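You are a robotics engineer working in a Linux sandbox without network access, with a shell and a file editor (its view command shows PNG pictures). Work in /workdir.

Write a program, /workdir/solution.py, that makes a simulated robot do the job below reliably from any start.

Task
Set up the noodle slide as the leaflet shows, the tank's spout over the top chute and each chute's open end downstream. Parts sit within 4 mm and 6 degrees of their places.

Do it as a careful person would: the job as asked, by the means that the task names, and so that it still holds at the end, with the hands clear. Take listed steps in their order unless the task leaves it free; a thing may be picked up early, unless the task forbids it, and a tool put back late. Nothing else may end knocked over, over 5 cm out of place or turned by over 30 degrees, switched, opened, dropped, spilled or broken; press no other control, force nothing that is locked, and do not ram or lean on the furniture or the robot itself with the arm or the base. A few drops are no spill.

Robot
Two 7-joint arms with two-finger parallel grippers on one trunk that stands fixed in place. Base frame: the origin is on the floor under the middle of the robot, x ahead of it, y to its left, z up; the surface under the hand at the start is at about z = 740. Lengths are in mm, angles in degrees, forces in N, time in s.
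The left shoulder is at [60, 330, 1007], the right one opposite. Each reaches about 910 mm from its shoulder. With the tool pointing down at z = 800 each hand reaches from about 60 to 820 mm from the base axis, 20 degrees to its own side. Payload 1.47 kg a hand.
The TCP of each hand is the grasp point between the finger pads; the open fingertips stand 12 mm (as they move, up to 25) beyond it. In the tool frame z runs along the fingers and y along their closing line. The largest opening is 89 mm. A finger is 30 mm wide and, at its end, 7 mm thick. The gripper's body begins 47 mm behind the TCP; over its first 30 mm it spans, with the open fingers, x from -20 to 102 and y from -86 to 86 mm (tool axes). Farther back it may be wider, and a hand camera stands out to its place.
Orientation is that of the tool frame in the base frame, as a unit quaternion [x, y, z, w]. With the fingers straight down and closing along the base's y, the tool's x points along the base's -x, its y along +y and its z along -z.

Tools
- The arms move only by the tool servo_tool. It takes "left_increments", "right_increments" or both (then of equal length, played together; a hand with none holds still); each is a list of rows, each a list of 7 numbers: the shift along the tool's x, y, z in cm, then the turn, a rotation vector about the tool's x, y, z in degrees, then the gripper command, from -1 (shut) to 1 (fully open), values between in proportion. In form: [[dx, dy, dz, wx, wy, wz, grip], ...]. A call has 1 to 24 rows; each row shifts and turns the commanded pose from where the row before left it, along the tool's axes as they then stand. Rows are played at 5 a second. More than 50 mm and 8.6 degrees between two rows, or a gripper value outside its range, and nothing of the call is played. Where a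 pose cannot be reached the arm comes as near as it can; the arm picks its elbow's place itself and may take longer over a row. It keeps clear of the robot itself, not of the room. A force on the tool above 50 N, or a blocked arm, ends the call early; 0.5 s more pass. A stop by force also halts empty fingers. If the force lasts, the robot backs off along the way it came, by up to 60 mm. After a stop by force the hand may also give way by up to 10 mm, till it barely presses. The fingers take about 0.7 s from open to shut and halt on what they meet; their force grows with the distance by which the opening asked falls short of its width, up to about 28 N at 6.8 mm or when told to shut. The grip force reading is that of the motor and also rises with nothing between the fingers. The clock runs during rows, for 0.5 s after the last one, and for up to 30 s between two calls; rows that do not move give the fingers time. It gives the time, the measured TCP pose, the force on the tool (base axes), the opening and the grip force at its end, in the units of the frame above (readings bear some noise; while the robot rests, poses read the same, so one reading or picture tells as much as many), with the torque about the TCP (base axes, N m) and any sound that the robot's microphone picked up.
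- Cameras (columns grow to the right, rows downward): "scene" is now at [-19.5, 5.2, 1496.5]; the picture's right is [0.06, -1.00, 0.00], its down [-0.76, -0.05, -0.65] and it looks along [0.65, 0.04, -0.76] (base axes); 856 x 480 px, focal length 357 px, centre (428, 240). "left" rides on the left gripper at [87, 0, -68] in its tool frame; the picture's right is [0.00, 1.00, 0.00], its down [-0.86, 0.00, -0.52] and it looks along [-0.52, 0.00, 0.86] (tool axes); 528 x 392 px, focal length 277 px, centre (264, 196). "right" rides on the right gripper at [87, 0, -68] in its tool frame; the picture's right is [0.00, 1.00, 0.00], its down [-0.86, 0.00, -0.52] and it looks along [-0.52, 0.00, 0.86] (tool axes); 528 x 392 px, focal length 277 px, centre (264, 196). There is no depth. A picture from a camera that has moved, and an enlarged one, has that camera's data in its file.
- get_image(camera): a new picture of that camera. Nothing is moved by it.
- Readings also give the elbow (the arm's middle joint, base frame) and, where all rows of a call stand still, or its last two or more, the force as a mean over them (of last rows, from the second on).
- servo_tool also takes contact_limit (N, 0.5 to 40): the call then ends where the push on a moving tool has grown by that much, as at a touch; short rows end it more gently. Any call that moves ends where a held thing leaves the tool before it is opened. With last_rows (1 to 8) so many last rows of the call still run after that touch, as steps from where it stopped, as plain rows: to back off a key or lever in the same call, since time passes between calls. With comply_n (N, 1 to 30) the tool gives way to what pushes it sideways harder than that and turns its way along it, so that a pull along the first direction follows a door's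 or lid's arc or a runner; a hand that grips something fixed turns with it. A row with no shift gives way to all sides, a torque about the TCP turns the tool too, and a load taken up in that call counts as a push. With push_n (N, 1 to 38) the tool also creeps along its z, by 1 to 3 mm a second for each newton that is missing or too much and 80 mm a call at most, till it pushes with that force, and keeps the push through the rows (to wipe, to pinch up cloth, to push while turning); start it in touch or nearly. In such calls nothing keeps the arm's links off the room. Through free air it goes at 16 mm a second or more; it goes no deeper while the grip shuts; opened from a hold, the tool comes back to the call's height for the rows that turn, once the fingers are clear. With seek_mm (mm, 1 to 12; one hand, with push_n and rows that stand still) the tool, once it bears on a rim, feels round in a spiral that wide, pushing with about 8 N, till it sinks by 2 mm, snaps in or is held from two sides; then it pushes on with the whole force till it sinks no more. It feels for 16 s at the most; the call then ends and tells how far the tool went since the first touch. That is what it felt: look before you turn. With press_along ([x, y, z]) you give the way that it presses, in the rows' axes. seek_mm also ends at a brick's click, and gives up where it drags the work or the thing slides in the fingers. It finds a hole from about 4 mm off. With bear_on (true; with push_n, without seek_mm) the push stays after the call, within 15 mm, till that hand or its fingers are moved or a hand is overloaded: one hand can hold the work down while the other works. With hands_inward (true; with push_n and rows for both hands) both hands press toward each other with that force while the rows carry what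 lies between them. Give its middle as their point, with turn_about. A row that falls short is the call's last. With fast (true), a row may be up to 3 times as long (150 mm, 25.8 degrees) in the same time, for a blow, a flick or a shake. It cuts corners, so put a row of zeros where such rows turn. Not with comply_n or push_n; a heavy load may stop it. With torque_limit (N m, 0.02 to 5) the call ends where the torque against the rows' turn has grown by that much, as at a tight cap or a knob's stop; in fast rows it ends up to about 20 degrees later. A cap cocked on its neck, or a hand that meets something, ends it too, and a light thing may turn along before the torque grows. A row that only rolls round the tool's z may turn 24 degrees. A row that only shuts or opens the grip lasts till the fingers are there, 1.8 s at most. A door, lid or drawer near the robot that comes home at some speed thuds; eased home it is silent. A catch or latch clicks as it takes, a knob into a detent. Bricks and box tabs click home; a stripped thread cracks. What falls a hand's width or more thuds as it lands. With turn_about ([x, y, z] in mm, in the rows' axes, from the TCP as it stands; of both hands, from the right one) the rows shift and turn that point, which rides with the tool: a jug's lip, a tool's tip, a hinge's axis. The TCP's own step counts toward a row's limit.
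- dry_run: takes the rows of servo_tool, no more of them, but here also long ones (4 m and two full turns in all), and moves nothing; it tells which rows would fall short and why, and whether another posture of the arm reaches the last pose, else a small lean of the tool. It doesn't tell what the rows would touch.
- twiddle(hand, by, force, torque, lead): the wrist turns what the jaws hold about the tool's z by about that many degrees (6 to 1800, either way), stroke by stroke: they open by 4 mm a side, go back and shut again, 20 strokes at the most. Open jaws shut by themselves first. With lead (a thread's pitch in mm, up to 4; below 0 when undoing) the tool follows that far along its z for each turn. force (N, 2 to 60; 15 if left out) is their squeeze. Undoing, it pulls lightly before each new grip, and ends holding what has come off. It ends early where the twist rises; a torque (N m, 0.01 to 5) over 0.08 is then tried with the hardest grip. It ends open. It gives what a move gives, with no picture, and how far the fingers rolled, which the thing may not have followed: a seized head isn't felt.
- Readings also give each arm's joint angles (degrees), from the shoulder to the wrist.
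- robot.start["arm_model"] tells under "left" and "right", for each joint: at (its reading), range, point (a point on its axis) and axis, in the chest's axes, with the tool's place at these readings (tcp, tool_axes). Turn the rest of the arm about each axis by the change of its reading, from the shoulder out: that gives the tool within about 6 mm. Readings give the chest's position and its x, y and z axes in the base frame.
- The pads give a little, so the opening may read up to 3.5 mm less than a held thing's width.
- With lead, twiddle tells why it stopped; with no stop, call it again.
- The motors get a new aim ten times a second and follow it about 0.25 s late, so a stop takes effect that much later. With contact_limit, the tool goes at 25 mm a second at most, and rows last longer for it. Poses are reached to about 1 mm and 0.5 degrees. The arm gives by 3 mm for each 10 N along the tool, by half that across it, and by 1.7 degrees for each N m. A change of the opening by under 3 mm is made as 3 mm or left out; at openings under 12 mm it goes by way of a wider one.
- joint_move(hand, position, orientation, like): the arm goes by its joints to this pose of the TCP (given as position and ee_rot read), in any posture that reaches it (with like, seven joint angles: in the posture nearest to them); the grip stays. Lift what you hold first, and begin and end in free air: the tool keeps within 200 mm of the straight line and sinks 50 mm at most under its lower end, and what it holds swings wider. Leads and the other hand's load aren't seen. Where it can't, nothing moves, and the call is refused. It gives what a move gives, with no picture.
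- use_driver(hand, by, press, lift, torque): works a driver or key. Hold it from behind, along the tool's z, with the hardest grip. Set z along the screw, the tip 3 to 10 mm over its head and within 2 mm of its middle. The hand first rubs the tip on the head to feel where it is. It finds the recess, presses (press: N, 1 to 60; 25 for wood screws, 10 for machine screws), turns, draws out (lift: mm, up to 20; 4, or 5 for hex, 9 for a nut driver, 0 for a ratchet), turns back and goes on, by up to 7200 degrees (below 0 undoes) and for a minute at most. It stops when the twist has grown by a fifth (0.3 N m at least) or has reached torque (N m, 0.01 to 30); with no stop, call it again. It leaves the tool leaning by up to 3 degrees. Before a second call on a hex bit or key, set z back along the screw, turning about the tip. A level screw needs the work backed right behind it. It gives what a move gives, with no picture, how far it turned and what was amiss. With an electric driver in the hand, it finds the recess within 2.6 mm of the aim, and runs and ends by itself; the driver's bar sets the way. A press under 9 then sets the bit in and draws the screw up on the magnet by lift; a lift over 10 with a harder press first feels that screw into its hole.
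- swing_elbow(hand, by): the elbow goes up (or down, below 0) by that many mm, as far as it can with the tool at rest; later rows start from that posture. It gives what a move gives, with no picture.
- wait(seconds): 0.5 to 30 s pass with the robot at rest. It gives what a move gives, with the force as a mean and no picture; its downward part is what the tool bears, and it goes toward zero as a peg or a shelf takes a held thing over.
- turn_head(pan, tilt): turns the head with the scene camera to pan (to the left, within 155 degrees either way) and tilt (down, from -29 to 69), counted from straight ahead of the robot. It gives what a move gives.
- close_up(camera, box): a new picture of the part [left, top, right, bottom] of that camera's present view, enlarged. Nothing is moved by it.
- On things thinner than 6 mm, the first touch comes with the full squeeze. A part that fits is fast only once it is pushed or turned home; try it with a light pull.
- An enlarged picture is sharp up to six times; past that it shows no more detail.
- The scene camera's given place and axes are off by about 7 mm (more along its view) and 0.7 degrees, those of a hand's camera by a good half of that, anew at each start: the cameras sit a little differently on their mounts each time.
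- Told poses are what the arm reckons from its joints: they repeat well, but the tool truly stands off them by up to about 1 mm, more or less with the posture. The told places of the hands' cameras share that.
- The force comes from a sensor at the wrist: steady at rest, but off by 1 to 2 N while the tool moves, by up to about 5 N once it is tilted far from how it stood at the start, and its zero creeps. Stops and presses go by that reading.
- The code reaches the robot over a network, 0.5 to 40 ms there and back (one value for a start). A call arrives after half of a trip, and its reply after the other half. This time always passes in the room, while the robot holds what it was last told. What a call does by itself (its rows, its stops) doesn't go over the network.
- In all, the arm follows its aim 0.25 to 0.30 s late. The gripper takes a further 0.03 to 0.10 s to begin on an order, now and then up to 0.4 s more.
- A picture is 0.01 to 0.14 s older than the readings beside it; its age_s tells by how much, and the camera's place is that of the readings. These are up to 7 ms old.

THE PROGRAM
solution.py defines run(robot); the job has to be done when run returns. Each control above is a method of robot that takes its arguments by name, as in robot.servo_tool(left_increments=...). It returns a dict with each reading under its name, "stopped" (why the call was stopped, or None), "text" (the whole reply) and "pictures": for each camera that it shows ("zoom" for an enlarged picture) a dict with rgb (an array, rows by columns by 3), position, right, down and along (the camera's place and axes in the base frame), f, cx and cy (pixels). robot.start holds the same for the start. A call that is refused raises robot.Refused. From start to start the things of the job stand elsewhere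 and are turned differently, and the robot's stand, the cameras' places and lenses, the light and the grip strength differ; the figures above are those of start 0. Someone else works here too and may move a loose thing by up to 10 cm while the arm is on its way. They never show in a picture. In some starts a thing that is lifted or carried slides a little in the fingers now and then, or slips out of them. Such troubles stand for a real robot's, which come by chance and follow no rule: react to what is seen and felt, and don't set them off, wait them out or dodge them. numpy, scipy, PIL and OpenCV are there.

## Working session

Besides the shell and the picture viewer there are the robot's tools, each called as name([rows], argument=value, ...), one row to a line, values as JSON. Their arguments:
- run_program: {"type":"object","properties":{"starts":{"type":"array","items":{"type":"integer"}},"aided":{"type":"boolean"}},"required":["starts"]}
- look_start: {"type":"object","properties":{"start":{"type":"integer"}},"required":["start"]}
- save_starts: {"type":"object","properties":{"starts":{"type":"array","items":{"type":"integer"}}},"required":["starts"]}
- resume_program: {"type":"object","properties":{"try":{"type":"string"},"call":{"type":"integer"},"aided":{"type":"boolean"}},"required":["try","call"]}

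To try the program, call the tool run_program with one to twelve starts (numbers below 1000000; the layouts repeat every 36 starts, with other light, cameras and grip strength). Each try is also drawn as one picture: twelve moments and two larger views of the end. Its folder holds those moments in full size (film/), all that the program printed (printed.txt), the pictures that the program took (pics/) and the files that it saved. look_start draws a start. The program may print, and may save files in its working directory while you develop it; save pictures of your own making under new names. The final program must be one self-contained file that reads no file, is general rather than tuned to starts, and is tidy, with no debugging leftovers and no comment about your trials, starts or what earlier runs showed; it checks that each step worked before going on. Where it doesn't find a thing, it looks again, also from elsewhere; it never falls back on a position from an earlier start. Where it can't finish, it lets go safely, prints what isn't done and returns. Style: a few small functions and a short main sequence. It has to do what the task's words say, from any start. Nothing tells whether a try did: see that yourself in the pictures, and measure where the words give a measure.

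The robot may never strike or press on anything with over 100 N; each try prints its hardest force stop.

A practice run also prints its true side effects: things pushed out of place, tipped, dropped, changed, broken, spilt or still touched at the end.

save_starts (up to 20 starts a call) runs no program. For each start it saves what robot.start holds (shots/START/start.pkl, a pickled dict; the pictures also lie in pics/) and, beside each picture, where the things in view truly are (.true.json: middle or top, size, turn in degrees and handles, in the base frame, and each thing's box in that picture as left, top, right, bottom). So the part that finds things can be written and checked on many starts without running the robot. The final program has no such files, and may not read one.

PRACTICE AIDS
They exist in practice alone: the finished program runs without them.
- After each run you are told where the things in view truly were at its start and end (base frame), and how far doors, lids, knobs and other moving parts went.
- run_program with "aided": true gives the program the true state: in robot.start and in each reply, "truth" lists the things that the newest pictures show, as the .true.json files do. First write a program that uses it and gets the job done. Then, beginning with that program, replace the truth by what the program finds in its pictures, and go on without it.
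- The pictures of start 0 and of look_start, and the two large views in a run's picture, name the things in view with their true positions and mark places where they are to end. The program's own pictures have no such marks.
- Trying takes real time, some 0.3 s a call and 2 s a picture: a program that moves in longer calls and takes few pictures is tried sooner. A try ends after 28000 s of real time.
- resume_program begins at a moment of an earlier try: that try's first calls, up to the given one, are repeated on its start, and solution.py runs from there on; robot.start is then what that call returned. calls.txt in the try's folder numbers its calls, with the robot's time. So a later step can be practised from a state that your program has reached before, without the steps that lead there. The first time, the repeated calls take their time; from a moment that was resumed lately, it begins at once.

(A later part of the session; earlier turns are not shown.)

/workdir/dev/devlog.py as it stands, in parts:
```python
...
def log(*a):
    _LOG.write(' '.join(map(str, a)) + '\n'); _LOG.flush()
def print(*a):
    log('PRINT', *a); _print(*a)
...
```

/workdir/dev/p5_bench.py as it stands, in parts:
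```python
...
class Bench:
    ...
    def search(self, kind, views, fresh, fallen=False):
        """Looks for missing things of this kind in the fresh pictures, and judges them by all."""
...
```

```bash
cd /workdir/dev && cat p4_plan.py p2_vision.py
```

```text
# ---------------------------------------------------------------- the leaflet

@dataclass(eq=False)
class Place:
    """Where a part belongs in the board's frame, how far it sinks into its seat, and what it rests on."""
    kind: Kind
    pose: np.ndarray
    sink: float
    on: tuple = ()


def leaflet_steps():
    """The places in the leaflet's order; within a step the order is free."""
    foot = BOARD_TOP - 18
    black, *red, yellow_a, yellow_b, white_a, white_b = (Place(POSTS[c], frame((x, y, foot)), 18) for c, x, y in HOLES)

    def on_posts(kind, posts, yaw):
        shoulder = np.mean([post.pose[:3, 3] for post in posts], axis=0) + (0, 0, posts[0].kind.height - PEG)
        return Place(kind, frame(shoulder, yaw), PEG, posts)

    pail = Place(PAIL, frame((*PAIL_RING, BOARD_TOP)), 5)
    strainer = Place(STRAINER, raised(pail.pose, 19), 26, (pail,))
    cups = [Place(CUP, frame((*at, BOARD_TOP)), 5) for at in CUP_RINGS]
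    tank = on_posts(TANK, (black,), 0)
    return [[pail], [strainer], cups, [white_a, white_b, black, yellow_a, yellow_b, *red],
            [on_posts(LONG_CHUTE, (white_a, white_b), 180)], [on_posts(SHORT_CHUTE, (yellow_a, yellow_b), -90)],
            [on_posts(LONG_CHUTE, tuple(red), 0)], [tank], [Place(LID, raised(tank.pose, 63), 7, (tank,))]]


STEPS = leaflet_steps()
PLACES = [place for step in STEPS for place in step]


# ---------------------------------------------------------------- ways to hold the parts

@dataclass
class Grip:
    """How wide a part is between the pads, how far they open for it, and tool poses in its frame."""
    width: float
    opening: float
    holds: np.ndarray
    costs: np.ndarray


def grip_at(points, width, opening, depth, turns=(0,), rolls=(0,)):
    """The fingers reach past a point, best the first, by depth or, where there is no room for that, only just."""
    holds, costs = [], []
    pitches = (0, 12, 25, 38, 55, 70, 90, 110, -15, -30, -45)
    for point, turn, pitch, roll, shallow in product(points, turns, pitches, rolls, (False, True)):
        back = (10 * np.sign(pitch if pitch < 60 else pitch - 90), 0, 6) if shallow else (0, 0, depth)
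        hold = frame(point, turn, roll=roll) @ tool((0, 0, 0), pitch=pitch)
        holds.append(hold @ frame(np.add(back, (0, 0, -fingertip(width)))))
        costs.append(0.3 * abs(pitch) + 1.5 * max(abs(pitch) - 30, 0) + 3 * abs(roll)
                     + 40 * shallow + 25 * (point != points[0]))
    return Grip(width, opening, np.array(holds), np.array(costs))


def foot_grip(kind):
    """The fingers straddle a chute's foot, from below or from a side, and stop short of the trough."""
    holds = []
    for foot, turn, angle in product(kind.solids[-2:], (-90, 90), (0, 15, 30, 45, 60, 75, 90)):
        x, side = foot.pose[0, 3], np.sin(np.radians(angle))
        height = min(apply(RIM, (x, 0, -25.5))[2] - 16 * side, 14)
        for way in (-1, 1):
            tip = frame((x, 7 * way * side, height), roll=way * angle) @ frame(yaw=turn)
            holds.append(tip @ frame((0, 0, -fingertip(24))))
    return Grip(24, 44, np.array(holds), np.zeros(len(holds)))


def edge_grip():
    """The fingers take the lid by the edge of its disc, from any side."""
    holds = [frame((0, 0, 9.5), roll=angle) @ frame((0, 0, 8 - fingertip(54)), turn)
             for angle, turn in product(range(0, 360, 10), (-90, 90))]
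    return Grip(54, 76, np.array(holds), np.zeros(len(holds)))


GRIPS = {PAIL: grip_at([(0, 47.4, 36)], 7, 32, 12), STRAINER: grip_at([(0, 46, 33)], 19, 42, 11),
         CUP: grip_at([(0, 0, 44)], 55, 76, 16), LID: grip_at([(0, 0, 22)], 16, 40, 7.5),
         TANK: grip_at([(0, 0, 56)], 52, 72, 18, range(0, 360, 15)),
         **{kind: grip_at([(0, 0, 42), (-40, 0, 45), (40, 0, 39)], 44, 64, 19, (0, 180), (0, -8, 8, -16, 16))
            for kind in CHUTES},
         **{kind: foot_grip(kind) for kind in TOPPLED_CHUTES}, TOPPLED_LID: edge_grip(),
         **{kind: grip_at([(0, 0, kind.height - 25)], 24, 42, 18) for kind in POSTS.values()}}


def blind(kind):
    """Which holds put the hand's camera so straight over a post that it cannot see the foot."""
    return (norm(apply_all(GRIPS[kind].holds, [(87, 0, -68)])[:, 0, :2], axis=1) < 35) & (kind in POSTS.values())


def gaps(arm, poses, room, grip, opening):
    """How near the hand comes to things on its way down to each pose."""
    gap = np.full(len(poses), 99.0)
    for lift in (0, 15, 32, 50, HOVER):
        clear = gap > 1
        here = arm.clearance(raised(poses[clear], lift), room, opening, fingertip(grip.width))
        gap[clear] = np.minimum(gap[clear], here)
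    return gap


def opening_at(arm, pose, thing, others):
    """The opening that the thing's grip asks for, or less where the fingers would come too near to another."""
    grip, room = GRIPS[thing.kind], Room(others)
    return max(np.arange(grip.opening, grip.width + 5, -1),
               key=lambda opening: min(gaps(arm, pose[None], room, grip, opening)[0], (opening - grip.width) / 2, 4))


def ways(arm, thing, others, failures=(), held=None):
    """For each hold on the thing, or the one it is held by, the best tool pose to come down to, and its cost."""
    grip = GRIPS[thing.kind]
    holds, costs, lift = (grip.holds, grip.costs, HOVER) if held is None else (inv(held)[None], [0], HOVER / 2)
    spins = np.array([frame(yaw=yaw) for yaw in range(0, 1 if thing.kind.period else 360, 15)])
    poses = (thing.pose @ spins @ holds[:, None]).reshape(-1, 4, 4)
    costs = np.maximum(arm.strain(poses), arm.strain(raised(poses, lift))) + np.repeat(costs, len(spins)) / 2
    for failed in failures:
        costs += 30 * (abs(poses - failed)[:, :3, :3].max((1, 2)) < 0.3) * (norm(thing.middle - failed[:3, 3]) < 130)
    tried = np.flatnonzero(np.isfinite(costs) & (poses[:, 2, 2] < -0.3))
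    in_the_way = held is None and not (thing.kind in TOPPLED and tilt(thing.pose) < 30)
    tried = tried[gaps(arm, poses[tried], Room([thing] * in_the_way), grip, grip.opening) > 1]
    room = Room([other for other in others if norm(other.middle - thing.middle) < other.kind.radius + 450])
    gap = np.zeros(len(poses))
    gap[tried] = gaps(arm, poses[tried], room, grip, grip.opening)
    tight = tried[gap[tried] < 3]
    gap[tight] = np.minimum(gaps(arm, poses[tight], room, grip, grip.width + 6), 3)
    costs += 2 * np.maximum(12 - gap, 0) + 10 * np.maximum(5 - gap, 0) + np.where(gap > 1, 0, np.inf)
    best = costs.reshape(-1, len(spins)).argmin(1) + len(spins) * np.arange(len(holds))
    return poses[best], costs[best]


@dataclass
class Move:
    """An arm takes a thing at a tool pose and brings it to a goal, where it sinks so far into its seat."""
    cost: float
    arm: Arm
    thing: Thing
    take: np.ndarray
    goal: np.ndarray
    sink: float


def join(thing, takes, leaves, goal, sink):
    """The cheapest move made of each arm's ways to take the thing and to leave it."""
    moves = []
    for arm in takes:
        costs = takes[arm][1] + leaves[arm][1]
        moves.append(Move(costs.min(), arm, thing, takes[arm][0][costs.argmin()], goal, sink))
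    return min(moves, key=lambda move: move.cost)


# ---------------------------------------------------------------- pictures

class View:
    """One picture, its camera's pose and the spheres of the robot that may stand in its way."""

    def __init__(self, picture, camera, balls=np.zeros((0, 4))):
        self.camera, self.balls = camera, balls
        self.focal, self.centre = picture["f"], np.array([picture["cx"], picture["cy"]]) - 0.5
        self.told = frame(picture["position"])
        self.told[:3, :3] = Rotation.from_matrix(np.c_[picture["right"], picture["down"], picture["along"]]).as_matrix()
        rgb = picture["rgb"].astype(np.float32)
        self.rgb = cv2.GaussianBlur(rgb * camera.gains ** (1 - (rgb / 255) ** 2), (0, 0), 0.8)
        self.shift = np.eye(4)
        self.size = np.array(self.rgb.shape[1::-1])
        self.light = 1.0  # less where the hand shades the thing of interest

    @cached_property
    def likeness(self):
        return colour_likeness(self.rgb, self.light)

    @property
    def pose(self):
        return self.shift @ self.told @ self.camera.error

    def project(self, points, pose=None):
        pose = self.pose if pose is None else pose
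        local = (points - pose[:3, 3].astype(points.dtype)) @ pose[:3, :3].astype(points.dtype)
        return local[..., :2] * (self.focal / np.maximum(local[..., 2:], 1)) + self.centre.astype(points.dtype)

    def pixels(self, points):
        """The row and column of each point, and whether it lies in the picture."""
        uv = self.project(points)
        inside = (uv[..., 0] > 3) & (uv[..., 1] > 3) & (uv[..., 0] < self.size[0] - 4) & (uv[..., 1] < self.size[1] - 4)
        uv = ((uv + 0.5) * inside[..., None]).astype(np.int32)
        return uv[..., 1], uv[..., 0], inside

    def without(self, things):
        """The same picture with the colours of these things dimmed, so that they are not found again."""
        view, mask = copy(self), np.ones(self.rgb.shape[:2], np.float32)
        for thing in things:
            outline = np.clip(self.project(apply(thing.pose, thing.kind.skin)), -3000, 3000)
            cv2.fillConvexPoly(mask, cv2.convexHull(np.int32(outline + 0.5)), 0.2)
        view.likeness = self.likeness * mask
        return view

    def shows(self, points, room):
        """Which points lie in the picture with neither a thing nor the robot before them."""
        eye, shown = self.pose[:3, 3], self.pixels(points)[2]
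        if shown.any():
            points, balls = points[shown], self.balls[norm(self.balls[:, :3] - eye, axis=1) > self.balls[:, 3] + 15]
            to_ball = balls[:, None, :3] - points
            along = (to_ball * unit(eye - points)).sum(2)
            behind_robot = ((along > 0) & ((to_ball ** 2).sum(2) - along ** 2 < balls[:, 3:] ** 2)).any(0)
            shown[shown] = ~behind_robot & ~room.hides(points, eye)
        return shown


@dataclass(eq=False)
class Camera:
    name: str
    slack: tuple  # how far one of its pictures may be shifted and turned from where it is told to be
    gains: np.ndarray = field(default_factory=lambda: np.ones(3, np.float32))
    error: np.ndarray = field(default_factory=lambda: np.eye(4))

    def balance(self, picture):
        """Sets the colour gains so that the table is grey."""
        view = View(picture, self)
        table = np.array(list(product(range(350, 900, 10), range(-600, 700, 10), [TABLE])))
        rows, columns, inside = view.pixels(table)
        colours = view.rgb[rows[inside], columns[inside]] + 1
        grey = colours[(colours.max(1) < 1.5 * colours.min(1)) & (colours.mean(1) > 25) & (colours.mean(1) < 140)]
        if len(grey) > 100:
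            self.gains = self.gains / np.median(grey / grey.mean(1, keepdims=True), axis=0)


def colour_likeness(rgb, light):
    """For each of the COLOURS, how well each pixel fits it, from 0 to 1."""
    logs = np.log(rgb + 4)
    features = logs[..., 0] - logs[..., 1], logs[..., 2] - logs[..., 1], np.log(rgb.mean(2) + 4)
    maps = []
    for red, blue, (dimmest, brightest) in COLOURS.values():
        ranges = red, blue, np.log([dimmest * light + 4, brightest + 4]).tolist()
        miss = sum(np.maximum(np.maximum(low - f, f - high), 0) / slack
                   for f, (low, high), slack in zip(features, ranges, (0.12, 0.2, 0.5)))
        maps.append(np.maximum(1 - miss, 0))
    return np.array(maps)


# ---------------------------------------------------------------- finding things

def grid(half_x, half_y, step, at=(0, 0, 0)):
    xs, ys = (np.arange(-(half // step), half // step + 1) * step for half in (half_x, half_y))
    return np.array(list(product(xs, ys, [0])), np.float32) + np.float32(at)


def thinned(rows, count):
    return rows[np.linspace(0, len(rows) - 1, min(count, len(rows))).astype(int)].astype(np.float32)


def colour_score(view, marks, shifts):
    """For each shift of the spots, the share of those facing the camera that have their colour."""
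    rows, columns, inside = view.pixels(marks[:, :3] + shifts[:, None])
    seen = inside & (unit(view.pose[:3, 3] - shifts) @ marks[:, 3:6].T > 0.2)
    hits = view.likeness[marks[:, 6].astype(int), rows, columns] * seen
    return hits.sum(1) / np.maximum(seen.sum(1), max(len(marks) / 10, 3))


def edge_score(view, edges, shifts, gap):
    """For each shift of the edges, how much their two sides differ as they should."""
    (r0, c0, seen), (r1, c1, also) = (view.pixels(edges[:, :3] + s * edges[:, 6:9] + shifts[:, None])
                                      for s in (gap, -gap))
    step = ((view.rgb[r0, c0] - view.rgb[r1, c1]) * edges[:, 9:]).sum(2)
    seen &= also
    return (np.clip(step / 30, -0.5, 1) * seen).sum(1) / np.maximum(seen.sum(1), len(edges) * 0.6 + 0.1)


def rough_scores(view, kind, turn, shifts, gap, spot_count=40):
    """For each shift of the turned thing, how well its colours and, if those fit, its edges do."""
    eye = apply(inv(turn), view.pose[:3, 3] - shifts.mean(0))
    edges = kind.outline(eye, fine=False)
    edges = thinned(moved([edges[~kind.room.hides(edges[:, :3], eye)]], turn, 2), 24 if gap > 4 else 70)
    scores = colour_score(view, thinned(moved([kind.spots], turn, 1), spot_count), shifts) / 2
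    scores[scores > 0.22] += edge_score(view, edges, shifts[scores > 0.22], gap)
    return scores


def guesses(view, kind, turns, shifts, count, known=(), gap=5):
    """The poses, each one of the turns at one of the shifts, that fit the picture best; no two alike."""
    span = 1 + int(min(2 * kind.radius, 60) * view.focal / (view.pose[2, 3] - TABLE))
    coloured = cv2.dilate(view.likeness[np.bincount(kind.spots[:, 6].astype(int)).argmax()], np.ones((span, span)))
    rows, columns, inside = view.pixels(shifts + np.float32(Thing(kind, turns[0]).middle))
    shifts, found = shifts[inside & (coloured[rows, columns] > 0.5)], [np.zeros((0, 5))]
    for number, turn in enumerate(turns if len(shifts) else []):
        scores = rough_scores(view, kind, turn, shifts, gap, 12 if len(shifts) * len(turns) > 50000 else 40)
        found.append(np.c_[scores, shifts, np.full(len(shifts), number)][scores > 0.55])
    found, ways, room, chosen = np.vstack(found), np.array([turn[:3, :3] for turn in turns]), Room(known), []
    while len(found) and len(chosen) < count:
        best = found[found[:, 0].argmax()]
        pose = frame(best[1:4]) @ turns[int(best[4])]
        if view.shows(apply(pose, kind.edges[:, :3]), room).mean() > 0.4:
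            chosen.append(pose)
        turned = abs(ways - pose[:3, :3]).max((1, 2))[found[:, 4].astype(int)] > 0.7
        found = found[turned | (norm(found[:, 1:4] - best[1:4], axis=1) > max(20, kind.radius / 3))]
    return chosen


@dataclass
class Match:
    """The edges of a thing that one picture shows, and where it shows them."""
    view: View
    thing: Thing
    edges: np.ndarray
    found: np.ndarray = None
    at: np.ndarray = None
    normals: np.ndarray = None
    scale: np.ndarray = None
    fits: np.ndarray = None

    def search(self, pose, camera_pose, reach):
        """Looks across each edge, as far as reach (mm), for the steepest step of its colour mix."""
        view, points = self.view, apply(pose, self.edges[:, :3])
        uv = view.project(points, camera_pose)
        along, inward = (view.project(points + self.edges[:, i:i + 3] @ pose[:3, :3].T, camera_pose) - uv
                         for i in (3, 6))
        normals = unit(along[:, ::-1] * (-1, 1))
        self.normals = normals * np.sign((normals * inward).sum(1, keepdims=True))
        self.scale = view.focal / norm(points - camera_pose[:3, 3], axis=1)
        span = max(reach * np.median(self.scale), 2)
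        offsets = np.arange(-span - 1.5, span + 1.6, 0.5)
        tracks = [np.float32((uv + aside * along)[:, None] + offsets[:, None] * self.normals[:, None])
                  for aside in (-1.2, 0, 1.2)]
        colours = np.mean([cv2.remap(view.rgb, track, None, cv2.INTER_LINEAR, borderMode=cv2.BORDER_REPLICATE)
                           for track in tracks], axis=0)
        profile = (colours * self.edges[:, None, 9:]).sum(2)
        slope = profile[:, 4:] - profile[:, :-4]
        before, here, after = slope[:, :-2], slope[:, 1:-1], slope[:, 2:]
        peaks = np.sqrt(np.maximum(here, 0)) * (here >= before) * (here > after) * np.exp(-(offsets[3:-3] / span) ** 2)
        k = np.arange(len(uv)), peaks.argmax(1)
        fine = 0.25 * (before[k] - after[k]) / np.minimum(before[k] - 2 * here[k] + after[k], -1e-6)
        self.found = (peaks[k] > 0) & (here[k] > 3 + colours.mean((1, 2)) / 40)
        self.at = uv + (offsets[3:-3][k[1]] + np.clip(fine, -0.5, 0.5))[:, None] * self.normals

    def misses(self, pose, camera_pose, glare):
        """In pixels; bright parts look larger than they are by the glare."""
        off = self.view.project(apply(pose, self.edges[:, :3]), camera_pose) - self.at
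        return (off * self.normals).sum(1) - glare * np.sign(self.edges[:, 9:].sum(1).round(1))


def matches_for(views, thing, others):
    room, matches = Room([thing, *others]), []
    for view in views:
        edges = thing.kind.outline(apply(inv(thing.pose), view.pose[:3, 3]))
        edges = edges[view.shows(apply(thing.pose, edges[:, :3]), room)]
        if len(edges) >= 6:
            matches.append(Match(view, thing, edges))
    return matches


def solve(matches, place, freedom, reaches):
    """Fits numbers x, each free by about its freedom; place(x, match) gives the thing's and the camera's pose."""
    freedom = np.r_[freedom, 0.4]
    x, free = np.zeros(len(freedom)), np.flatnonzero(freedom)

    def misses(y):
        return np.concatenate([m.misses(*place(y, m), y[-1]) for m in matches])

    for reach in reaches:
        for match in matches:
            match.search(*place(x, match), reach)
        found, scale = (np.concatenate([getattr(m, name) for m in matches]) for name in ("found", "scale"))
        miss = misses(x)
        slopes = np.array([(misses(x + 0.01 * np.eye(len(x))[i]) - miss) / 0.01 for i in free]).T
        noise, step = np.hypot(0.6, 0.2 * scale), np.zeros(len(free))
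        for _ in range(4):
            outlier = (miss + slopes @ step) / np.maximum(reach * scale / 3, noise)
            weight = found / noise ** 2 / (1 + outlier ** 2) ** 2
            step = -np.linalg.solve(slopes.T @ (slopes * weight[:, None]) + np.diag(freedom[free] ** -2.0),
                                    slopes.T @ (weight * miss) + x[free] / freedom[free] ** 2)
        x[free] += step
    for m in matches:
        m.fits = m.found & (abs(m.misses(*place(x, m), x[-1])) < 0.6 + 0.6 * m.scale)
    return x[:-1]


def refit(views, thing, others, freedom, reaches=(10, 6, 3, 2, 1.2), axes=None, anchors=()):
    """The thing fitted to its edges, with how well the pictures bear it out.

    It may shift along and turn about the given axes: by default the base's, through its middle.
    The anchors are things that stand firm and by which the pictures are set right."""
    middle = frame(thing.middle)
    axes = middle if axes is None else axes
    own, local, back = matches_for(views, thing, others), inv(axes) @ thing.pose, inv(middle)
    if not own:
        return Thing(thing.kind, thing.pose, shift=np.eye(4))
    firm = [m for anchor in anchors
            for m in matches_for(views, anchor, [t for t in (thing, *others) if t is not anchor])]
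    cameras = list(dict.fromkeys(view.camera for view in views))

    def shift(x, camera):
        return middle @ nudge(x[6 + 6 * cameras.index(camera):][:6]) @ back

    def fitted_pose(x):
        return shift(x, cameras[0]) @ axes @ nudge(x[:6]) @ local

    def place(x, match):
        pose = fitted_pose(x) if match.thing is thing else match.thing.pose
        return pose, shift(x, match.view.camera) @ match.view.pose

    loose = bool(firm) or len({m.view.camera for m in own}) > 1
    x = solve(own + firm, place, np.r_[freedom, np.ravel([camera.slack for camera in cameras]) * loose], reaches)
    fits = np.concatenate([m.fits for m in own])
    fitted = Thing(thing.kind, fitted_pose(x), fits.mean(), len(fits), shift=shift(x, cameras[0]))
    fitted.colours = colours_seen(views, fitted, others)
    return fitted


def track(views, thing, *terms, **options):
    """As refit; but a chute looks much the same moved lengthwise or end for end, so a poor fit tries those too."""
    seen = refit(views, thing, *terms, **options)
    for yaw, margin in ((0, 0.05), (180, 0.15)):
        if thing.kind in CHUTES and seen.likeness + margin < 0.9:
            turn = RIM @ frame(yaw=yaw) @ inv(RIM)
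            starts = (thing.pose @ frame((shift, 0, 0)) @ turn for shift in range(-104, 105, 8))
            best = max((refit(views, Thing(thing.kind, start), *terms, **options) for start in starts),
                       key=lambda fit: fit.likeness)
            seen = best if best.likeness > 0.7 and best.beats(seen, margin) else seen
    return seen


def colours_seen(views, thing, others):
    """For each of the thing's colours that is in sight, how well its spots have it."""
    marks, room, seen = moved([thing.kind.spots], thing.pose, 1), Room([thing, *others]), {}
    for view in views:
        rows, columns, _ = view.pixels(marks[:, :3])
        facing = (marks[:, 3:6] * unit(view.pose[:3, 3] - marks[:, :3])).sum(1) > 0.25
        for i in np.flatnonzero(view.shows(marks[:, :3], room) & facing):
            seen.setdefault(marks[i, 6], []).append(view.likeness[int(marks[i, 6]), rows[i], columns[i]])
    return [np.mean(values) for values in seen.values() if len(values) > 2]
```

```bash
cd /workdir/dev && cat p1_shapes.py; cat mk.sh; cat devlog.py
```

```text
"""Sets up the bamboo noodle slide as its leaflet shows.

Every thing has a small model: solids, sharp edges and coloured spots. The models are found in
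the pictures, kept clear of while moving, and measured in the fingers before they are set down.
Lengths are in mm and angles in degrees; a pose is a 4 x 4 matrix in the base frame.
"""
from contextlib import suppress
from copy import copy
from dataclasses import dataclass, field
from functools import cached_property
from itertools import chain, islice, pairwise, product

import cv2
import numpy as np
from numpy.linalg import inv, norm
from scipy.spatial.transform import Rotation

TABLE = 740.0


# ---------------------------------------------------------------- poses

def frame(at=(0, 0, 0), yaw=0, pitch=0, roll=0):
    pose = np.eye(4)
    for axis, angle in ((2, yaw), (1, pitch), (0, roll)):
        if angle:
            pose[:3, :3] = pose[:3, :3] @ cv2.Rodrigues(np.eye(3)[axis] * np.radians(angle))[0]
    pose[:3, 3] = at
    return pose


def nudge(six):
    """The pose made of a shift and a rotation vector."""
    pose = frame(six[:3])
    pose[:3, :3] = cv2.Rodrigues(np.radians(np.asarray(six[3:], float)))[0]
    return pose


def as_six(pose):
    return np.r_[pose[:3, 3], Rotation.from_matrix(pose[:3, :3]).as_rotvec(degrees=True)]


def apply(pose, points):
    return np.asarray(points, float) @ pose[:3, :3].T + pose[:3, 3]


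def apply_all(poses, points):
    return np.asarray(points) @ poses[:, :3, :3].transpose(0, 2, 1) + poses[:, None, :3, 3]


def unit(vectors):
    return vectors / (norm(vectors, axis=-1, keepdims=True) + 1e-9)


def raised(pose, by):
    return frame((0, 0, by)) @ pose


def heading(vector):
    return np.degrees(np.arctan2(vector[1], vector[0]))


def wrap(angle):
    return (angle + 180) % 360 - 180


def angle_between(a, b):
    return np.degrees(np.arccos(np.clip(a @ b / norm(a) / norm(b), -1, 1)))


def tilt(pose):
    return angle_between(pose[:3, 2], np.eye(3)[2])


# ---------------------------------------------------------------- solids

@dataclass
class Solid:
    """A box with these half sizes or, if round, a tube: (outer radius, bore radius, half height)."""
    pose: np.ndarray
    half: tuple
    round: bool = False

    def skin(self):
        """Points all over the surface."""
        a, b, h = self.half
        steps = [np.linspace(-s, s, 2 + int(s / 7)) for s in (a, b, h)]
        if self.round:
            around = np.linspace(0, 2 * np.pi, 8 + int(a / 3), endpoint=False)
            rings = [(a, z) for z in steps[2]] + [(r, -h) for r in np.arange(b, a, 15)]
            return apply(self.pose, [(r * np.cos(t), r * np.sin(t), z) for r, z in rings for t in around])
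        grid = np.array(list(product(*steps)))
        return apply(self.pose, grid[(abs(grid) > np.array(self.half) - 0.01).any(1)])


def tube(radius, low, high, bore=0):
    return Solid(frame((0, 0, (low + high) / 2)), (radius, bore, (high - low) / 2), True)


def box(length, width, low, high, x=0, base=np.eye(4)):
    return Solid(base @ frame((x, 0, (low + high) / 2)), (length / 2, width / 2, (high - low) / 2))


class Room:
    """The solids of some things, for asking what is near and what is hidden."""

    def __init__(self, things):
        placed = [(thing.pose @ s.pose, s) for thing in things for s in thing.kind.solids]
        self.into = np.array([inv(pose) for pose, _ in placed], np.float32).reshape(-1, 4, 4)
        self.half = np.array([s.half for _, s in placed], np.float32).reshape(-1, 1, 3)
        self.round = np.array([s.round for _, s in placed], bool).reshape(-1, 1)

    def local(self, points):
        points = np.asarray(points, np.float32).reshape(-1, 3)
        return points @ self.into[:, :3, :3].transpose(0, 2, 1) + self.into[:, None, :3, 3]

    def distance(self, points, table=True):
        """From each point to the nearest solid or the table; below zero inside."""
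        p, half = self.local(points), self.half
        rho = np.hypot(p[..., 0], p[..., 1])
        x = np.where(self.round, rho, abs(p[..., 0])) - half[..., 0]
        y = np.where(self.round, np.where(half[..., 1] > 0, half[..., 1] - rho, -99), abs(p[..., 1]) - half[..., 1])
        z = abs(p[..., 2]) - half[..., 2]
        outside = np.sqrt(sum(np.maximum(d, 0) ** 2 for d in (x, y, z)))
        nearest = (outside + np.minimum(np.maximum(np.maximum(x, y), z), 0)).min(0, initial=999)
        return np.minimum(nearest, np.asarray(points)[..., 2].ravel() - TABLE) if table else nearest

    def hides(self, points, eye):
        """Which points a solid hides from the eye."""
        p = self.local(points).astype(float)
        way = self.local(eye) - p + 1e-6
        way /= norm(way, axis=2, keepdims=True)
        ends = np.sort([(s * (self.half - 0.7) - p) / way for s in (-1, 1)], axis=0)

        def through_circle(radius):
            a, b = (way[..., :2] ** 2).sum(2) + 1e-12, (way[..., :2] * p[..., :2]).sum(2)
            root = np.sqrt(np.maximum(b * b - a * ((p[..., :2] ** 2).sum(2) - radius ** 2), 0))
            return np.array([(-b - root) / a, (-b + root) / a])

        side = np.where(self.round, through_circle(self.half[..., 0] - 0.7),
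                        [ends[0, ..., :2].max(2), ends[1, ..., :2].min(2)])
        enter = np.maximum(np.maximum(side[0], ends[0, ..., 2]), 0)
        leave = np.minimum(np.minimum(side[1], ends[1, ..., 2]), norm(np.asarray(points) - eye, axis=1))
        bore = through_circle(self.half[..., 1] * self.round)
        hollow = np.maximum(np.minimum(leave, bore[1]) - np.maximum(enter, bore[0]), 0)
        return (leave - enter - hollow > 1.5).any(0)


# ---------------------------------------------------------------- what the things look like

# A colour's ranges of log(red / green), log(blue / green) and brightness.
COLOURS = {
    "green": ((-0.7, -0.15), (-1.5, -0.4), (15, 140)),
    "white": ((-0.08, 0.06), (-0.24, 0.06), (135, 255)),
    "wood": ((0.06, 0.32), (-0.42, -0.1), (90, 245)),
    "yellow": ((0.02, 0.26), (-1.4, -0.42), (55, 230)),
    "red": ((0.6, 2.5), (-1.0, 0.1), (20, 170)),
    "blue": ((-1.5, 0.22), (0.17, 1.8), (3, 110)),
    "dark": ((-0.3, 0.6), (-1.1, 0.1), (0, 34)),
}
# Mixes of red, green and blue that are higher on the inner side of an edge.
BRIGHT, CREAM = np.array([0.33, 0.33, 0.33]), np.array([0.2, 0.1, 0.7])
GREEN, RED, YELLOW = np.array([-0.8, 1.4, -0.6]), np.array([1.0, -1.0, 0]), np.array([0.3, 0.7, -1.0])
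STRAW, WARM, ROSY = np.array([0.2, 1.0, -0.7]), np.array([1.0, 0, -0.7]), np.array([1.2, -0.9, 0])


def circle(radius, z, mix, inward=(-1, 0), at=(0, 0), n=24):
    """Edge rows (point, tangent, way to the inner side, mix); inward is (radial, axial)."""
    angle = (np.arange(n) + 0.5) * 2 * np.pi / n
    out, up = np.c_[np.cos(angle), np.sin(angle), np.zeros(n)], np.eye(3)[2]
    return np.c_[(*at, z) + radius * out, np.cross(up, out), inward[0] * out + inward[1] * up, np.tile(mix, (n, 1))]


def line(start, end, inward, mix, n=12):
    along = np.subtract(end, start, dtype=float)
    points = start + along * (np.arange(n)[:, None] + 0.5) / n
    return np.c_[points, np.tile([*along / norm(along), *inward, *mix], (n, 1))]


def rectangle(length, width, z, mix, n=12):
    a, b = length / 2, width / 2
    return [edge for s in (-1, 1) for edge in (line((-a, s * b, z), (a, s * b, z), (0, -s, 0), mix, n),
                                               line((s * a, -b, z), (s * a, b, z), (-s, 0, 0), mix, n))]


def spots(colour, points, normals=(0, 0, 1)):
    """Spot rows (point, normal, colour's number)."""
    points = np.array(points, float)
    return np.c_[points, np.broadcast_to(normals, points.shape), np.full(len(points), list(COLOURS).index(colour))]


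def ring(colour, radius, z, at=(0, 0), n=8):
    return spots(colour, circle(radius, z, BRIGHT, at=at, n=n)[:, :3])


def belt(colour, radius, heights, n=10):
    rows = np.vstack([circle(radius, z, BRIGHT, n=n) for z in heights])
    return spots(colour, rows[:, :3], -rows[:, 6:9])


def moved(rows, pose, vectors):
    """Rows whose point and following vectors are carried by a pose."""
    rows = np.vstack(rows)
    rows[:, :3] = apply(pose, rows[:, :3])
    for i in range(3, 3 + 3 * vectors, 3):
        rows[:, i:i + 3] = rows[:, i:i + 3] @ pose[:3, :3].T
    return rows


@dataclass(eq=False)
class Kind:
    """A thing's model; its origin is the middle of its foot."""
    name: str
    solids: list
    spots: list
    edges: list  # the plain ones, by which it is looked for
    fine_edges: list = field(default_factory=list)
    rods: list = field(default_factory=list)  # round rods: the radius, and edge rows along the middle
    period: float = 0  # the turn after which it looks the same; 0 if round
    rounded: bool = False  # its edges show only against what lies behind them
    grazing: float = 0.12  # the sine of the flattest angle at which an edge shows
    upright: "Kind" = None  # if it is a model of a part seen from below, that part's own

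    def __post_init__(self):
        self.spots, self.edges = np.vstack(self.spots), np.vstack(self.edges)
        self.skin = np.vstack([solid.skin() for solid in self.solids])
        self.height = self.skin[:, 2].max()
        self.radius = norm(self.skin[:, :2], axis=1).max()

    @cached_property
    def room(self):
        return Room([Thing(self, np.eye(4))])

    def outline(self, eye, fine=True):
        """The edges that this eye sees at a fair angle, with both sides of each rod."""
        edges = [self.edges, *self.fine_edges * fine]
        for (radius, rows), side in product(self.rods, (-1, 1)):
            if fine or radius > 4:
                middle, along = rows[:, :3], rows[:, 3:6]
                across = np.cross(along, eye - middle)
                near = np.minimum(radius / (norm(across, axis=1, keepdims=True) + 1e-9), 1)
                out = np.cross(unit(across), along) * near + side * unit(across) * np.sqrt(1 - near ** 2)
                edges.append(np.c_[middle + radius * out, along, -out, rows[:, 9:]])
        edges = np.vstack(edges)
        sight = unit(edges[:, :3] - eye)
        fair = abs((np.cross(edges[:, 3:6], edges[:, 6:9]) * sight).sum(1)) > self.grazing
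        if self.upright:
            fair &= self.room.distance(edges[:, :3], table=False) < 5
        return edges[fair & ((sight * edges[:, 6:9]).sum(1) < 0) if self.rounded else fair]


def rod(radius, start, end, mix, n=12):
    return radius, line(start, end, (0, 0, 0), mix, n)


PEG = 10.0


def post_kind(name, length, band):
    marks = [ring("white", 8, length), belt("white", 5, [length + 3], 6), belt(band, 12, [length - 12], 24),
             belt("green", 12, np.r_[length - 4.5, length - 20, np.linspace(30, length - 32, 4)])]
    fine = [circle(12, z, GREEN, (0, way), n=n)
            for z, way, n in ((0.5, 1, 36), (length - 15.4, -1, 24), (length - 8, 1, 24))]
    rods = [rod(12, (0, 0, 0), (0, 0, length - 18), GREEN, 8 + length // 12),
            (0.9, circle(12, length / 2 + 0.4, CREAM))]
    return Kind(name, [tube(12, 0, length), tube(5, length, length + PEG)], marks,
                [circle(12, length, CREAM)], fine, rods)


RIM = frame((0, 0, 44.6), pitch=4)  # of a chute's trough; it falls toward the open end, +x


def chute_kind(name, length, foot):
    end = length / 2
    arc = moved([circle(22, 0, CREAM, n=24)], frame((end, 0, 0), pitch=90), 2)
    edges = [line((-end + 2, -16, 0), (-end + 2, 16, 0), (1, 0, 0), BRIGHT, 8),
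             line((-end + 6.2, -15, 0), (-end + 6.2, 15, 0), (-1, 0, 0), BRIGHT, 8)]
    for s in (-1, 1):
        edges += [line((-end, s * 22, 0), (end, s * 22, 0), (0, -s, 0), CREAM, 24),
                  line((end, s * 19, 0), (end, s * 21, 0), (-1, 0, 0), CREAM, 2),
                  line((-end, s * 19, 0), (-end, s * 21, 0), (1, 0, 0), CREAM, 2)]
    inner = [line((-end + 10, s * 18, 0), (end, s * 18, 0), (0, s, 0), BRIGHT, 12) for s in (-1, 1)]
    soles = [line((x - 10, y, 0), (x + 10, y, 0), (0, 0, 1), RED, 8) for x in (-foot, foot) for y in (-18, 18)]
    soles += [line((x + dx, -16, 0), (x + dx, 16, 0), (0, 0, 1), RED, 5) for x in (-foot, foot) for dx in (-12, 12)]
    marks = [spots("white", list(product(np.linspace(-end + 4, end - 22, 7), (-19.5, 19.5), [0])))]
    solids = [box(length, 44, -12, 0, base=RIM), box(length, 30, -21, -12, base=RIM)]
    return Kind(name, solids + [box(24, 36, 0, 25, x) for x in (-foot, foot)], [moved(marks, RIM, 1)],
                [moved(edges, RIM, 2)], [moved([*inner, arc[arc[:, 2] < -6]], RIM, 2), *soles], period=360)


def toppled_kind(name, length, foot, upright):
    """A chute that lies on its side or its rim, and shows its green back and its feet."""
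    end, back = length / 2, moved([circle(22, 0, GREEN, (0, 1))], frame(pitch=90), 2)
    back = back[back[:, 2] < 0]
    edges = [moved([back], frame(yaw=yaw) @ frame((-end, 0, 0)), 2) for yaw in (0, 180)]
    edges += [line((-end, y, 0), (end, y, 0), (0, 0, -1), GREEN, 16) for y in (-22, 22)]
    marks = [spots("green", back[::2, :3] + (x, 0, 0), unit(back[::2, :3])) for x in np.linspace(15 - end, end - 15, 6)]
    edges = [moved(edges, RIM, 2)]
    for x, a, b in product((-foot, foot), (-1, 1), (-1, 1)):
        corner = (x + 12 * a, 18 * b, 0)
        edges += [line(corner, (*corner[:2], 18), (-0.7 * a, -0.7 * b, 0), ROSY, 5),
                  line(corner, (x, 18 * b, 0), (0, -0.7 * b, 0.7), ROSY, 3),
                  line(corner, (x + 12 * a, 0, 0), (-0.7 * a, 0, 0.7), ROSY, 4)]
    solids = [box(length, 44 * np.cos(a), -22 * np.sin(a), 0, base=RIM) for a in np.radians((15, 35, 55, 75))]
    axis = moved([line((-end, 0, 0), (end, 0, 0), (0, 0, 0), GREEN, 16)], RIM, 2)
    return Kind(name, solids + upright.solids[2:], [moved(marks, RIM, 1)], edges, rods=[(22, axis)],
                period=360, grazing=0.55, upright=upright)


def tank_kind():
    """The spout is toward +x."""
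    spout = Solid(frame((42, 0, 26.1), pitch=96), (4.5, 0, 18), True)
    marks = [ring("white", 24, 70), belt("green", 26, (8, 35, 60)),
             spots("yellow", [(x, 0, 34 - x / 10) for x in range(34, 60, 3)])]
    return Kind("tank", [tube(26, 0, 70), spout], marks, [circle(26, 70, CREAM)],
                [circle(26, 0, GREEN, (0, 1)), circle(22, 70, CREAM, (1, 0))],
                [rod(26, (0, 0, 0), (0, 0, 70), GREEN, 10), rod(4.5, (34, 0, 27), (60, 0, 24.2), YELLOW)], 360)


HOLES = [("black", -150, 62), ("red", -60, 62), ("red", 80, 62), ("yellow", 135, 53), ("yellow", 135, -17),
         ("white", 110, -62), ("white", -30, -62)]
BOARD_TOP = 24.0
PAIL_RING, CUP_RINGS = (-118, -48), [(-18, 2), (56, 2)]


def board_kind():
    mixes = {"black": -BRIGHT, "red": RED, "yellow": YELLOW, "white": CREAM}
    marks = [spots("wood", list(product(np.linspace(-178, 178, 5), (-102, 98), [BOARD_TOP])))]
    marks += [ring(c.replace("black", "dark"), 15, BOARD_TOP, at, 4) for c, *at in HOLES]
    rings = [circle(17.5, BOARD_TOP, mixes[c], at=at) for c, *at in HOLES]
    rings += [circle(12.6, BOARD_TOP, BRIGHT, (1, 0), at) for c, *at in HOLES if c in ("yellow", "white")]
    rods = [(2.55, circle(r, BOARD_TOP + 1.8, -BRIGHT, at=at, n=int(r)))
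            for r, at in [(51.1, PAIL_RING), *product([26.4], CUP_RINGS)]]
    return Kind("board", [box(380, 220, 0, BOARD_TOP)], marks,
                rectangle(380, 220, BOARD_TOP, BRIGHT, 30), rings, rods, 360)


def leaflet_kind():
    """It leans back, toward +x, on its stand."""
    sheet = frame((76, 0, 134), pitch=-60)
    margin = [(x, y, 0) for x, y in product(np.linspace(-146, 146, 5), np.linspace(-206, 206, 6))
              if abs(x) > 140 or abs(y) > 200]
    return Kind("leaflet", [box(304, 422, -15, 0, base=sheet), box(110, 422, 0, 60, 110)],
                [moved([spots("white", margin)], sheet, 1)],
                [moved(rectangle(304, 422, 0, CREAM, 20), sheet, 2)], period=360)


BOARD, LEAFLET, TANK = board_kind(), leaflet_kind(), tank_kind()
RACK = Kind("rack", [box(200, 100, 0, 28)],
            [spots("white", list(product(np.linspace(-94, 94, 5), (-45, 0, 45), [28])))],
            rectangle(200, 100, 28, CREAM), period=180)
TIN = Kind("tin", [tube(58, 0, 140)], [ring("wood", 45, 140), belt("blue", 58, (20, 100))],
           [circle(58, 140, BRIGHT, n=36)])
PAIL = Kind("pail", [tube(50, 0, 45, 44.7), tube(45, 0, 5)], [ring("white", 47.4, 45, n=16)],
            [circle(50, 45, CREAM, n=36), circle(44.7, 45, CREAM, (1, 0), n=36)])
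STRAINER = Kind("strainer", [tube(55, 26, 38, 38), tube(42, 8, 26, 36), tube(30, 0, 8)], [ring("yellow", 47, 40, n=16)],
                [circle(55, 38, STRAW, n=48), circle(39.5, 40, STRAW, (1, 0), n=24)],
                [circle(55, 27.5, STRAW, (0, 1), n=48)], rounded=True)
CUP = Kind("cup", [tube(27.5, 25, 50, 25), tube(24.5, 0, 25)], [ring("blue", 26.5, 50), belt("blue", 26, (22, 38))],
           [circle(25.2, 50, WARM, n=36)])
LID = Kind("lid", [tube(27, 7, 12), tube(21, 0, 7), tube(8, 12, 28)],
           [ring("wood", 22, 12, n=12), belt("dark", 8, [18])],
           [circle(26.8, 11.8, ROSY, n=36), circle(26.8, 7.3, ROSY, (0, 1), n=36)],
           [circle(8, 12, -BRIGHT, (0, 1), n=16)], rounded=True)
POSTS = {"white": post_kind("short post", 78, "white"), "yellow": post_kind("medium post", 122, "yellow"),
         "red": post_kind("long post", 166, "red"), "black": post_kind("longest post", 208, "dark")}
CHUTES = LONG_CHUTE, SHORT_CHUTE = chute_kind("long chute", 250, 70), chute_kind("short chute", 160, 35)
TOPPLED_CHUTES = [toppled_kind("toppled long chute", 250, 70, LONG_CHUTE),
                  toppled_kind("toppled short chute", 160, 35, SHORT_CHUTE)]
TOPPLED_LID = Kind("toppled lid", LID.solids, [moved([ring("wood", 15, 0, n=12)], frame(roll=180), 1)],
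                   [circle(26.8, 7.3, ROSY, n=36), circle(26.8, 11.8, ROSY, (0, -1), n=36)],
                   [circle(20.8, 0.2, BRIGHT)], period=360, rounded=True, upright=LID)
TOPPLED = [*TOPPLED_CHUTES, TOPPLED_LID]


@dataclass(eq=False)
class Thing:
    kind: Kind
    pose: np.ndarray
    support: float = 0.0  # the share of its edges in sight that were found
    in_sight: int = 0  # how many of its edges were in sight
    colours: list = field(default_factory=list)
    shift: np.ndarray = None  # from where the first picture's camera was thought to be to where it was

    @property
    def middle(self):
        return apply(self.pose, (0, 0, self.kind.height / 2))

    @property
    def likeness(self):
        """From 0 to 1; how well what was in sight fits."""
        return self.support * (0.6 + 0.4 * min(np.mean(self.colours or [1]) / 0.6, 1))

    def beats(self, other, margin):
        """Whether this fit is the better one, and not only because less of it is in sight."""
        return self.likeness > other.likeness + margin and self.support * self.in_sight > other.support * other.in_sight

    @property
    def certainty(self):
        """From 0 to 1; high only if the edges and all colours were seen."""
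        unseen = len(set(self.kind.spots[:, 6])) - len(self.colours)
        colours = np.minimum(np.array(self.colours) / 0.7, 1)
        return self.support * min(self.in_sight / 24, 1) * colours.prod() * 0.4 ** unseen
cd /workdir/dev; cat p[0-9]_*.py $1 > ../solution.py; python3 -c "
import os;os.chdir('/tmp');exec(open('/workdir/solution.py').read())"


# ---- development logging (not part of the final program)
import pickle, time, traceback
np.set_printoptions(precision=2, suppress=True, linewidth=170)
_LOG = open('log.txt', 'w')
_print = print
def log(*a):
    _LOG.write(' '.join(map(str, a)) + '\n'); _LOG.flush()
def print(*a):
    log('PRINT', *a); _print(*a)
class Spy:
    def __init__(s, robot):
        s._r = robot; s.start = robot.start; s.Refused = robot.Refused; s.calls = []; s.last = robot.start; s.prev = None
    def __getattr__(s, name):
        def call(**k):
            r = getattr(s._r, name)(**k)
            s.calls.append((name, k, r))
            if 'left_position' in r:
                s.last = r
                side = k.get('hand') or ('left' if 'left_increments' in k else 'right')
                rows = k.get(side + '_increments', [])
                log('  c%d t=%.1f %s n=%d %s' % (len(s.calls), r['t'], name[:5], len(rows), side[0]), r[side + '_position'], 'q', np.round(r[side + '_joint angles']).astype(int), 'F', r[side + '_ft_force'], 'w', r[side + '_gripper_width'], {a: b for a, b in k.items() if 'incr' not in a and name == 'servo_tool'} or '', (r['stopped'] or '')[:90], r.get('sound') or '', ('TEXT '+r['text'][:400].replace('\n',' ')) if 'seek_mm' in k else '')
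            else:
                log('  c%d' % len(s.calls), name, k if name != 'dry_run' else r['text'][:300])
            if 'truth' in r:
                cur = {(t['name'], tuple(t['centre']), t['yaw'], t['tilt']) for t in r['truth']}
                if s.prev is not None and cur - s.prev: log('      T', sorted(cur - s.prev))
                s.prev = cur if s.prev is None or len(cur) >= 16 else s.prev | cur
            return r
        return call
import sys
_refit = refit
def refit(views, thing, others, freedom, *a, **k):
    r = _refit(views, thing, others, freedom, *a, **k)
    who = sys._getframe(1).f_code.co_name
    if who == 'track': who = sys._getframe(2).f_code.co_name
    if who == 'fit': who = 'measure_load'
    if who == 'measure_load' and FITS and FITS[-1]['call'] == len(SPY.calls) and r.likeness < FITS[-1]['likeness'] + .04: return r
    if who not in ('search', '<listcomp>', '<genexpr>') and not (who == 'check' and r.likeness > .5 and norm(r.middle - thing.middle) < 2):
        ax = a[1] if len(a) > 1 else frame(thing.middle)
        FITS.append(dict(who=who, call=len(SPY.calls), kind=thing.kind.name, start=thing.pose.copy(), pose=r.pose.copy(), others=[(t.kind.name, t.pose.copy()) for t in others], views=[(v.call, v.shift.copy(), v.camera.name, v.camera.error.copy(), v.balls) for v in views], args=(freedom, a[:2]), likeness=r.likeness))
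        log('    FIT%d' % (len(FITS) - 1), who, thing.kind.name, 'sup %.2f n%d' % (r.support, r.in_sight), np.round(r.colours, 1), 'd', as_six(inv(ax) @ r.pose @ inv(thing.pose) @ ax), 'at', r.pose[:3, 3].round(1), 'tilt %.1f' % tilt(r.pose), 'sh', apply(r.shift, thing.middle).round(1) - thing.middle.round(1))
    return r
_choose = choose
def choose(bench, step):
    global BENCH
    BENCH = bench
    m = _choose(bench, step)
    STATES.append((len(SPY.calls), [(t.kind.name, t.pose) for t in bench.things], {c.name: (c.gains, c.error) for c in [bench.camera] + [a.camera for a in bench.arms.values()]}))
    log('MOVE', m.thing.kind.name, m.arm.side, 'cost %.0f' % m.cost, 'sink', m.sink, m.arm.polar(m.take).round(), m.goal[:3,3].round(1), 'cpu %.0f' % time.process_time())
    return m
STATES = []; FITS = []
_init = View.__init__
def init(self, *a):
    _init(self, *a); self.call = len(SPY.calls)
View.__init__ = init
_run = run
def run(robot):
    global SPY
    SPY = Spy(robot); t0 = time.process_time()
    try:
        _run(SPY)
    except Exception:
        log(traceback.format_exc()); _print(traceback.format_exc()[-1500:])
    finally:
        log('cpu', time.process_time() - t0)
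        pickle.dump(FITS, open('fits.pkl', 'wb'))
        pickle.dump(STATES, open('states.pkl', 'wb'))
        pickle.dump([('start', {}, robot.start)] + SPY.calls, open('log.pkl', 'wb'))
_run2 = run
def run(robot):
    pics = robot.start.setdefault('pictures', {})
    for c in ('scene', 'left', 'right'):
        if c not in pics: pics[c] = robot.get_image(camera=c)['pictures'][c]
    _run2(robot)
```

```bash
cd /workdir && cat dev/resumehook.py | head -30 | cut -c1-200; ls runs | tail -5; grep -n "FIT\|MOVE\|PRINT" runs/030_start37/log.txt | cut -c1-200 | head -60; python3 - <<'E'
import re,glob,collections
d=collections.defaultdict(list)
for f in glob.glob('/workdir/runs/02[789]_*/log.txt'):
    for l in open(f):
        m=re.search(r'FIT\d+ measure_load (.*) sup ([\d.]+) n(\d+)',l)
        if m: d[m.group(1)].append((int(m.group(3)),float(m.group(2))))
import numpy as np
for k,v in d.items():
    v=np.array(v); print(k,len(v),np.percentile(v[:,0],[0,1,5,50]),np.percentile(v[:,1],[0,1,5,50]))
E
```

```text
def get_ready(self):
    K = {k.name: k for k in SEARCH_ORDER + TOPPLED}
    for c in [self.camera] + [a.camera for a in self.arms.values()]:
        g, e = {'scene': ([0.9830238223075867, 0.9721907377243042, 1.0473183393478394], [[0.9999828723644426, -0.005600196103090694, -0.0017008178517301832, -2.081033135390256], [0.005618982289159571,
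    self.things = [Thing(K[n], np.array(p)) for n, p in [('board', [[0.03814896049484136, 0.9992720634607789, 0.0, 556.2559188254309], [-0.9992720634607788, 0.03814896049484136, 0.0, 9.224682973180059
    self.ground = [np.array(p) for p in [[556.2559188254309, 9.224682973180059], [827.1036499370206, -4.972464279894867], [672.3444912884348, -341.9467480215456], [967.3199914134784, 536.9683794107159
    for arm in self.arms.values(): arm.rise()
    self.park()
    self.overview = View(self.robot.get_image(camera="scene")["pictures"]["scene"], self.camera)
Bench.get_ready = get_ready
029_start60
029_start64
029_start72
029_start75
030_start37
14:    FIT0 check lid sup 0.11 n65 [0.1 0.2] d [-5.41 -1.8  -0.04  0.    0.    0.  ] at [ 395.5 -303.4  739.9] tilt 0.0 sh [0. 0. 0.]
50:MOVE toppled lid left cost 84 sink 0 [ -59.  713. -233.  -99.   -1.    8.] [542.2 435.5 766.5] cpu 52
60:    FIT1 follow_thing toppled lid sup 0.92 n37 [1.] d [ 0.97 -1.03 -0.09 -0.91  0.52  0.95] at [ 430.9 -282.4  766.8] tilt 139.4 sh [0. 0. 0.]
64:    FIT2 follow_thing toppled lid sup 0.93 n15 [] d [ 0.37  0.31 -0.15  0.13 -0.85  0.07] at [ 431.1 -282.1  766.8] tilt 140.2 sh [0. 0. 0.]
70:    FIT3 measure_load toppled lid sup 0.84 n32 [0.] d [ 0.69  0.03 -0.37  0.07 -0.66 -0.16] at [ 430.7 -282.1  798.8] tilt 140.8 sh [-0.3  0.   0.4]
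78:    FIT4 measure_load toppled lid sup 0.56 n55 [1.] d [ 0.1  -0.43 -0.94  0.06 -0.99 -0.08] at [543.6 436.6 778.5] tilt 140.8 sh [0.1 0.4 0.2]
83:    FIT5 measure_load toppled lid sup 0.54 n52 [1.] d [ 0.51 -0.22 -0.38  0.06 -0.6  -0.1 ] at [542.  435.5 772.6] tilt 140.7 sh [0.1 0.3 0.2]
136:MOVE toppled lid left cost 40 sink 0 [  13.  503. -233.   23.  -15.   -8.] [818.5 320.  758. ] cpu 101
144:    FIT6 follow_thing toppled lid sup 0.59 n17 [] d [ 0.13  0.49  0.19 -0.29 -1.59 -2.38] at [542.3 435.7 767.2] tilt 133.1 sh [0. 0. 0.]
148:    FIT7 follow_thing toppled lid sup 0.00 n0 [] d [-0.  0.  0. -0.  0.  0.] at [542.3 435.7 767.2] tilt 133.1 sh [0. 0. 0.]
154:    FIT8 measure_load toppled lid sup 0.48 n42 [1.] d [ 0.   -0.2   0.75 -0.02  0.13 -0.06] at [542.1 435.8 798.7] tilt 133.0 sh [ 0.4  0.1 -0.2]
155:    FIT9 measure_load toppled lid sup 0.53 n43 [1.] d [ 0.3  -0.27 -0.57 -0.01 -0.95 -0.14] at [543.1 436.7 795.9] tilt 127.2 sh [ 0.5  0.4 -0.2]
156:    FIT10 measure_load toppled lid sup 0.61 n44 [1.] d [-0.76 -0.18 -0.78  0.01 -5.44 -0.37] at [542.6 436.1 795.8] tilt 123.8 sh [ 0.4  0.3 -0.2]
162:    FIT11 measure_load toppled lid sup 0.00 n0 [] d [ 0.  0.  0. -0. -0. -0.] at [817.7 319.1 769. ] tilt 55.3 sh [0. 0. 0.]
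163:    FIT12 measure_load toppled lid sup 0.22 n23 [] d [-1.42  0.09 -0.64  0.01  8.08 -0.09] at [809.4 319.  764.2] tilt 85.2 sh [0. 0. 0.]
164:    FIT13 measure_load toppled lid sup 0.67 n6 [] d [-1.04  1.42  1.18 -0.03  0.19 -0.16] at [812.  317.6 753.4] tilt 80.1 sh [ 0.  -1.1 -0.2]
165:PRINT the toppled lid cannot be set down as it is held
222:PRINT no lid is to be found
269:PRINT no lid is to be found
318:PRINT Not in place: lid
pail 75 [55.   55.74 63.7  96.  ] [0.71  0.71  0.787 0.88 ]
strainer 94 [34.   41.44 46.95 71.  ] [0.52   0.5479 0.56   0.68  ]
cup 151 [13. 42. 46. 52.] [0.38  0.485 0.82  0.92 ]
short post 152 [121.  128.1 139.  182. ] [0.38   0.4102 0.4655 0.63  ]
longest post 97 [192.   193.92 202.4  239.  ] [0.52   0.6064 0.67   0.8   ]
long post 147 [165.   172.06 189.9  220.  ] [0.54 0.62 0.65 0.73]
medium post 150 [156.   163.98 172.45 205.  ] [0.52   0.5347 0.5845 0.68  ]
long chute 177 [ 43.   86.6  97.  149. ] [0.58   0.6052 0.678  0.87  ]
short chute 85 [ 93.    94.68  99.   144.  ] [0.6    0.6168 0.65   0.82  ]
toppled short chute 10 [112.   112.63 115.15 129.  ] [0.63   0.6318 0.639  0.78  ]
tank 89 [ 53.   53.   94.4 158. ] [0.23   0.2916 0.674  0.85  ]
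lid 102 [25.   30.   44.15 58.  ] [0.49   0.5001 0.63   0.77  ]
toppled long chute 6 [101.   101.75 104.75 123.5 ] [0.8    0.8005 0.8025 0.855 ]
```

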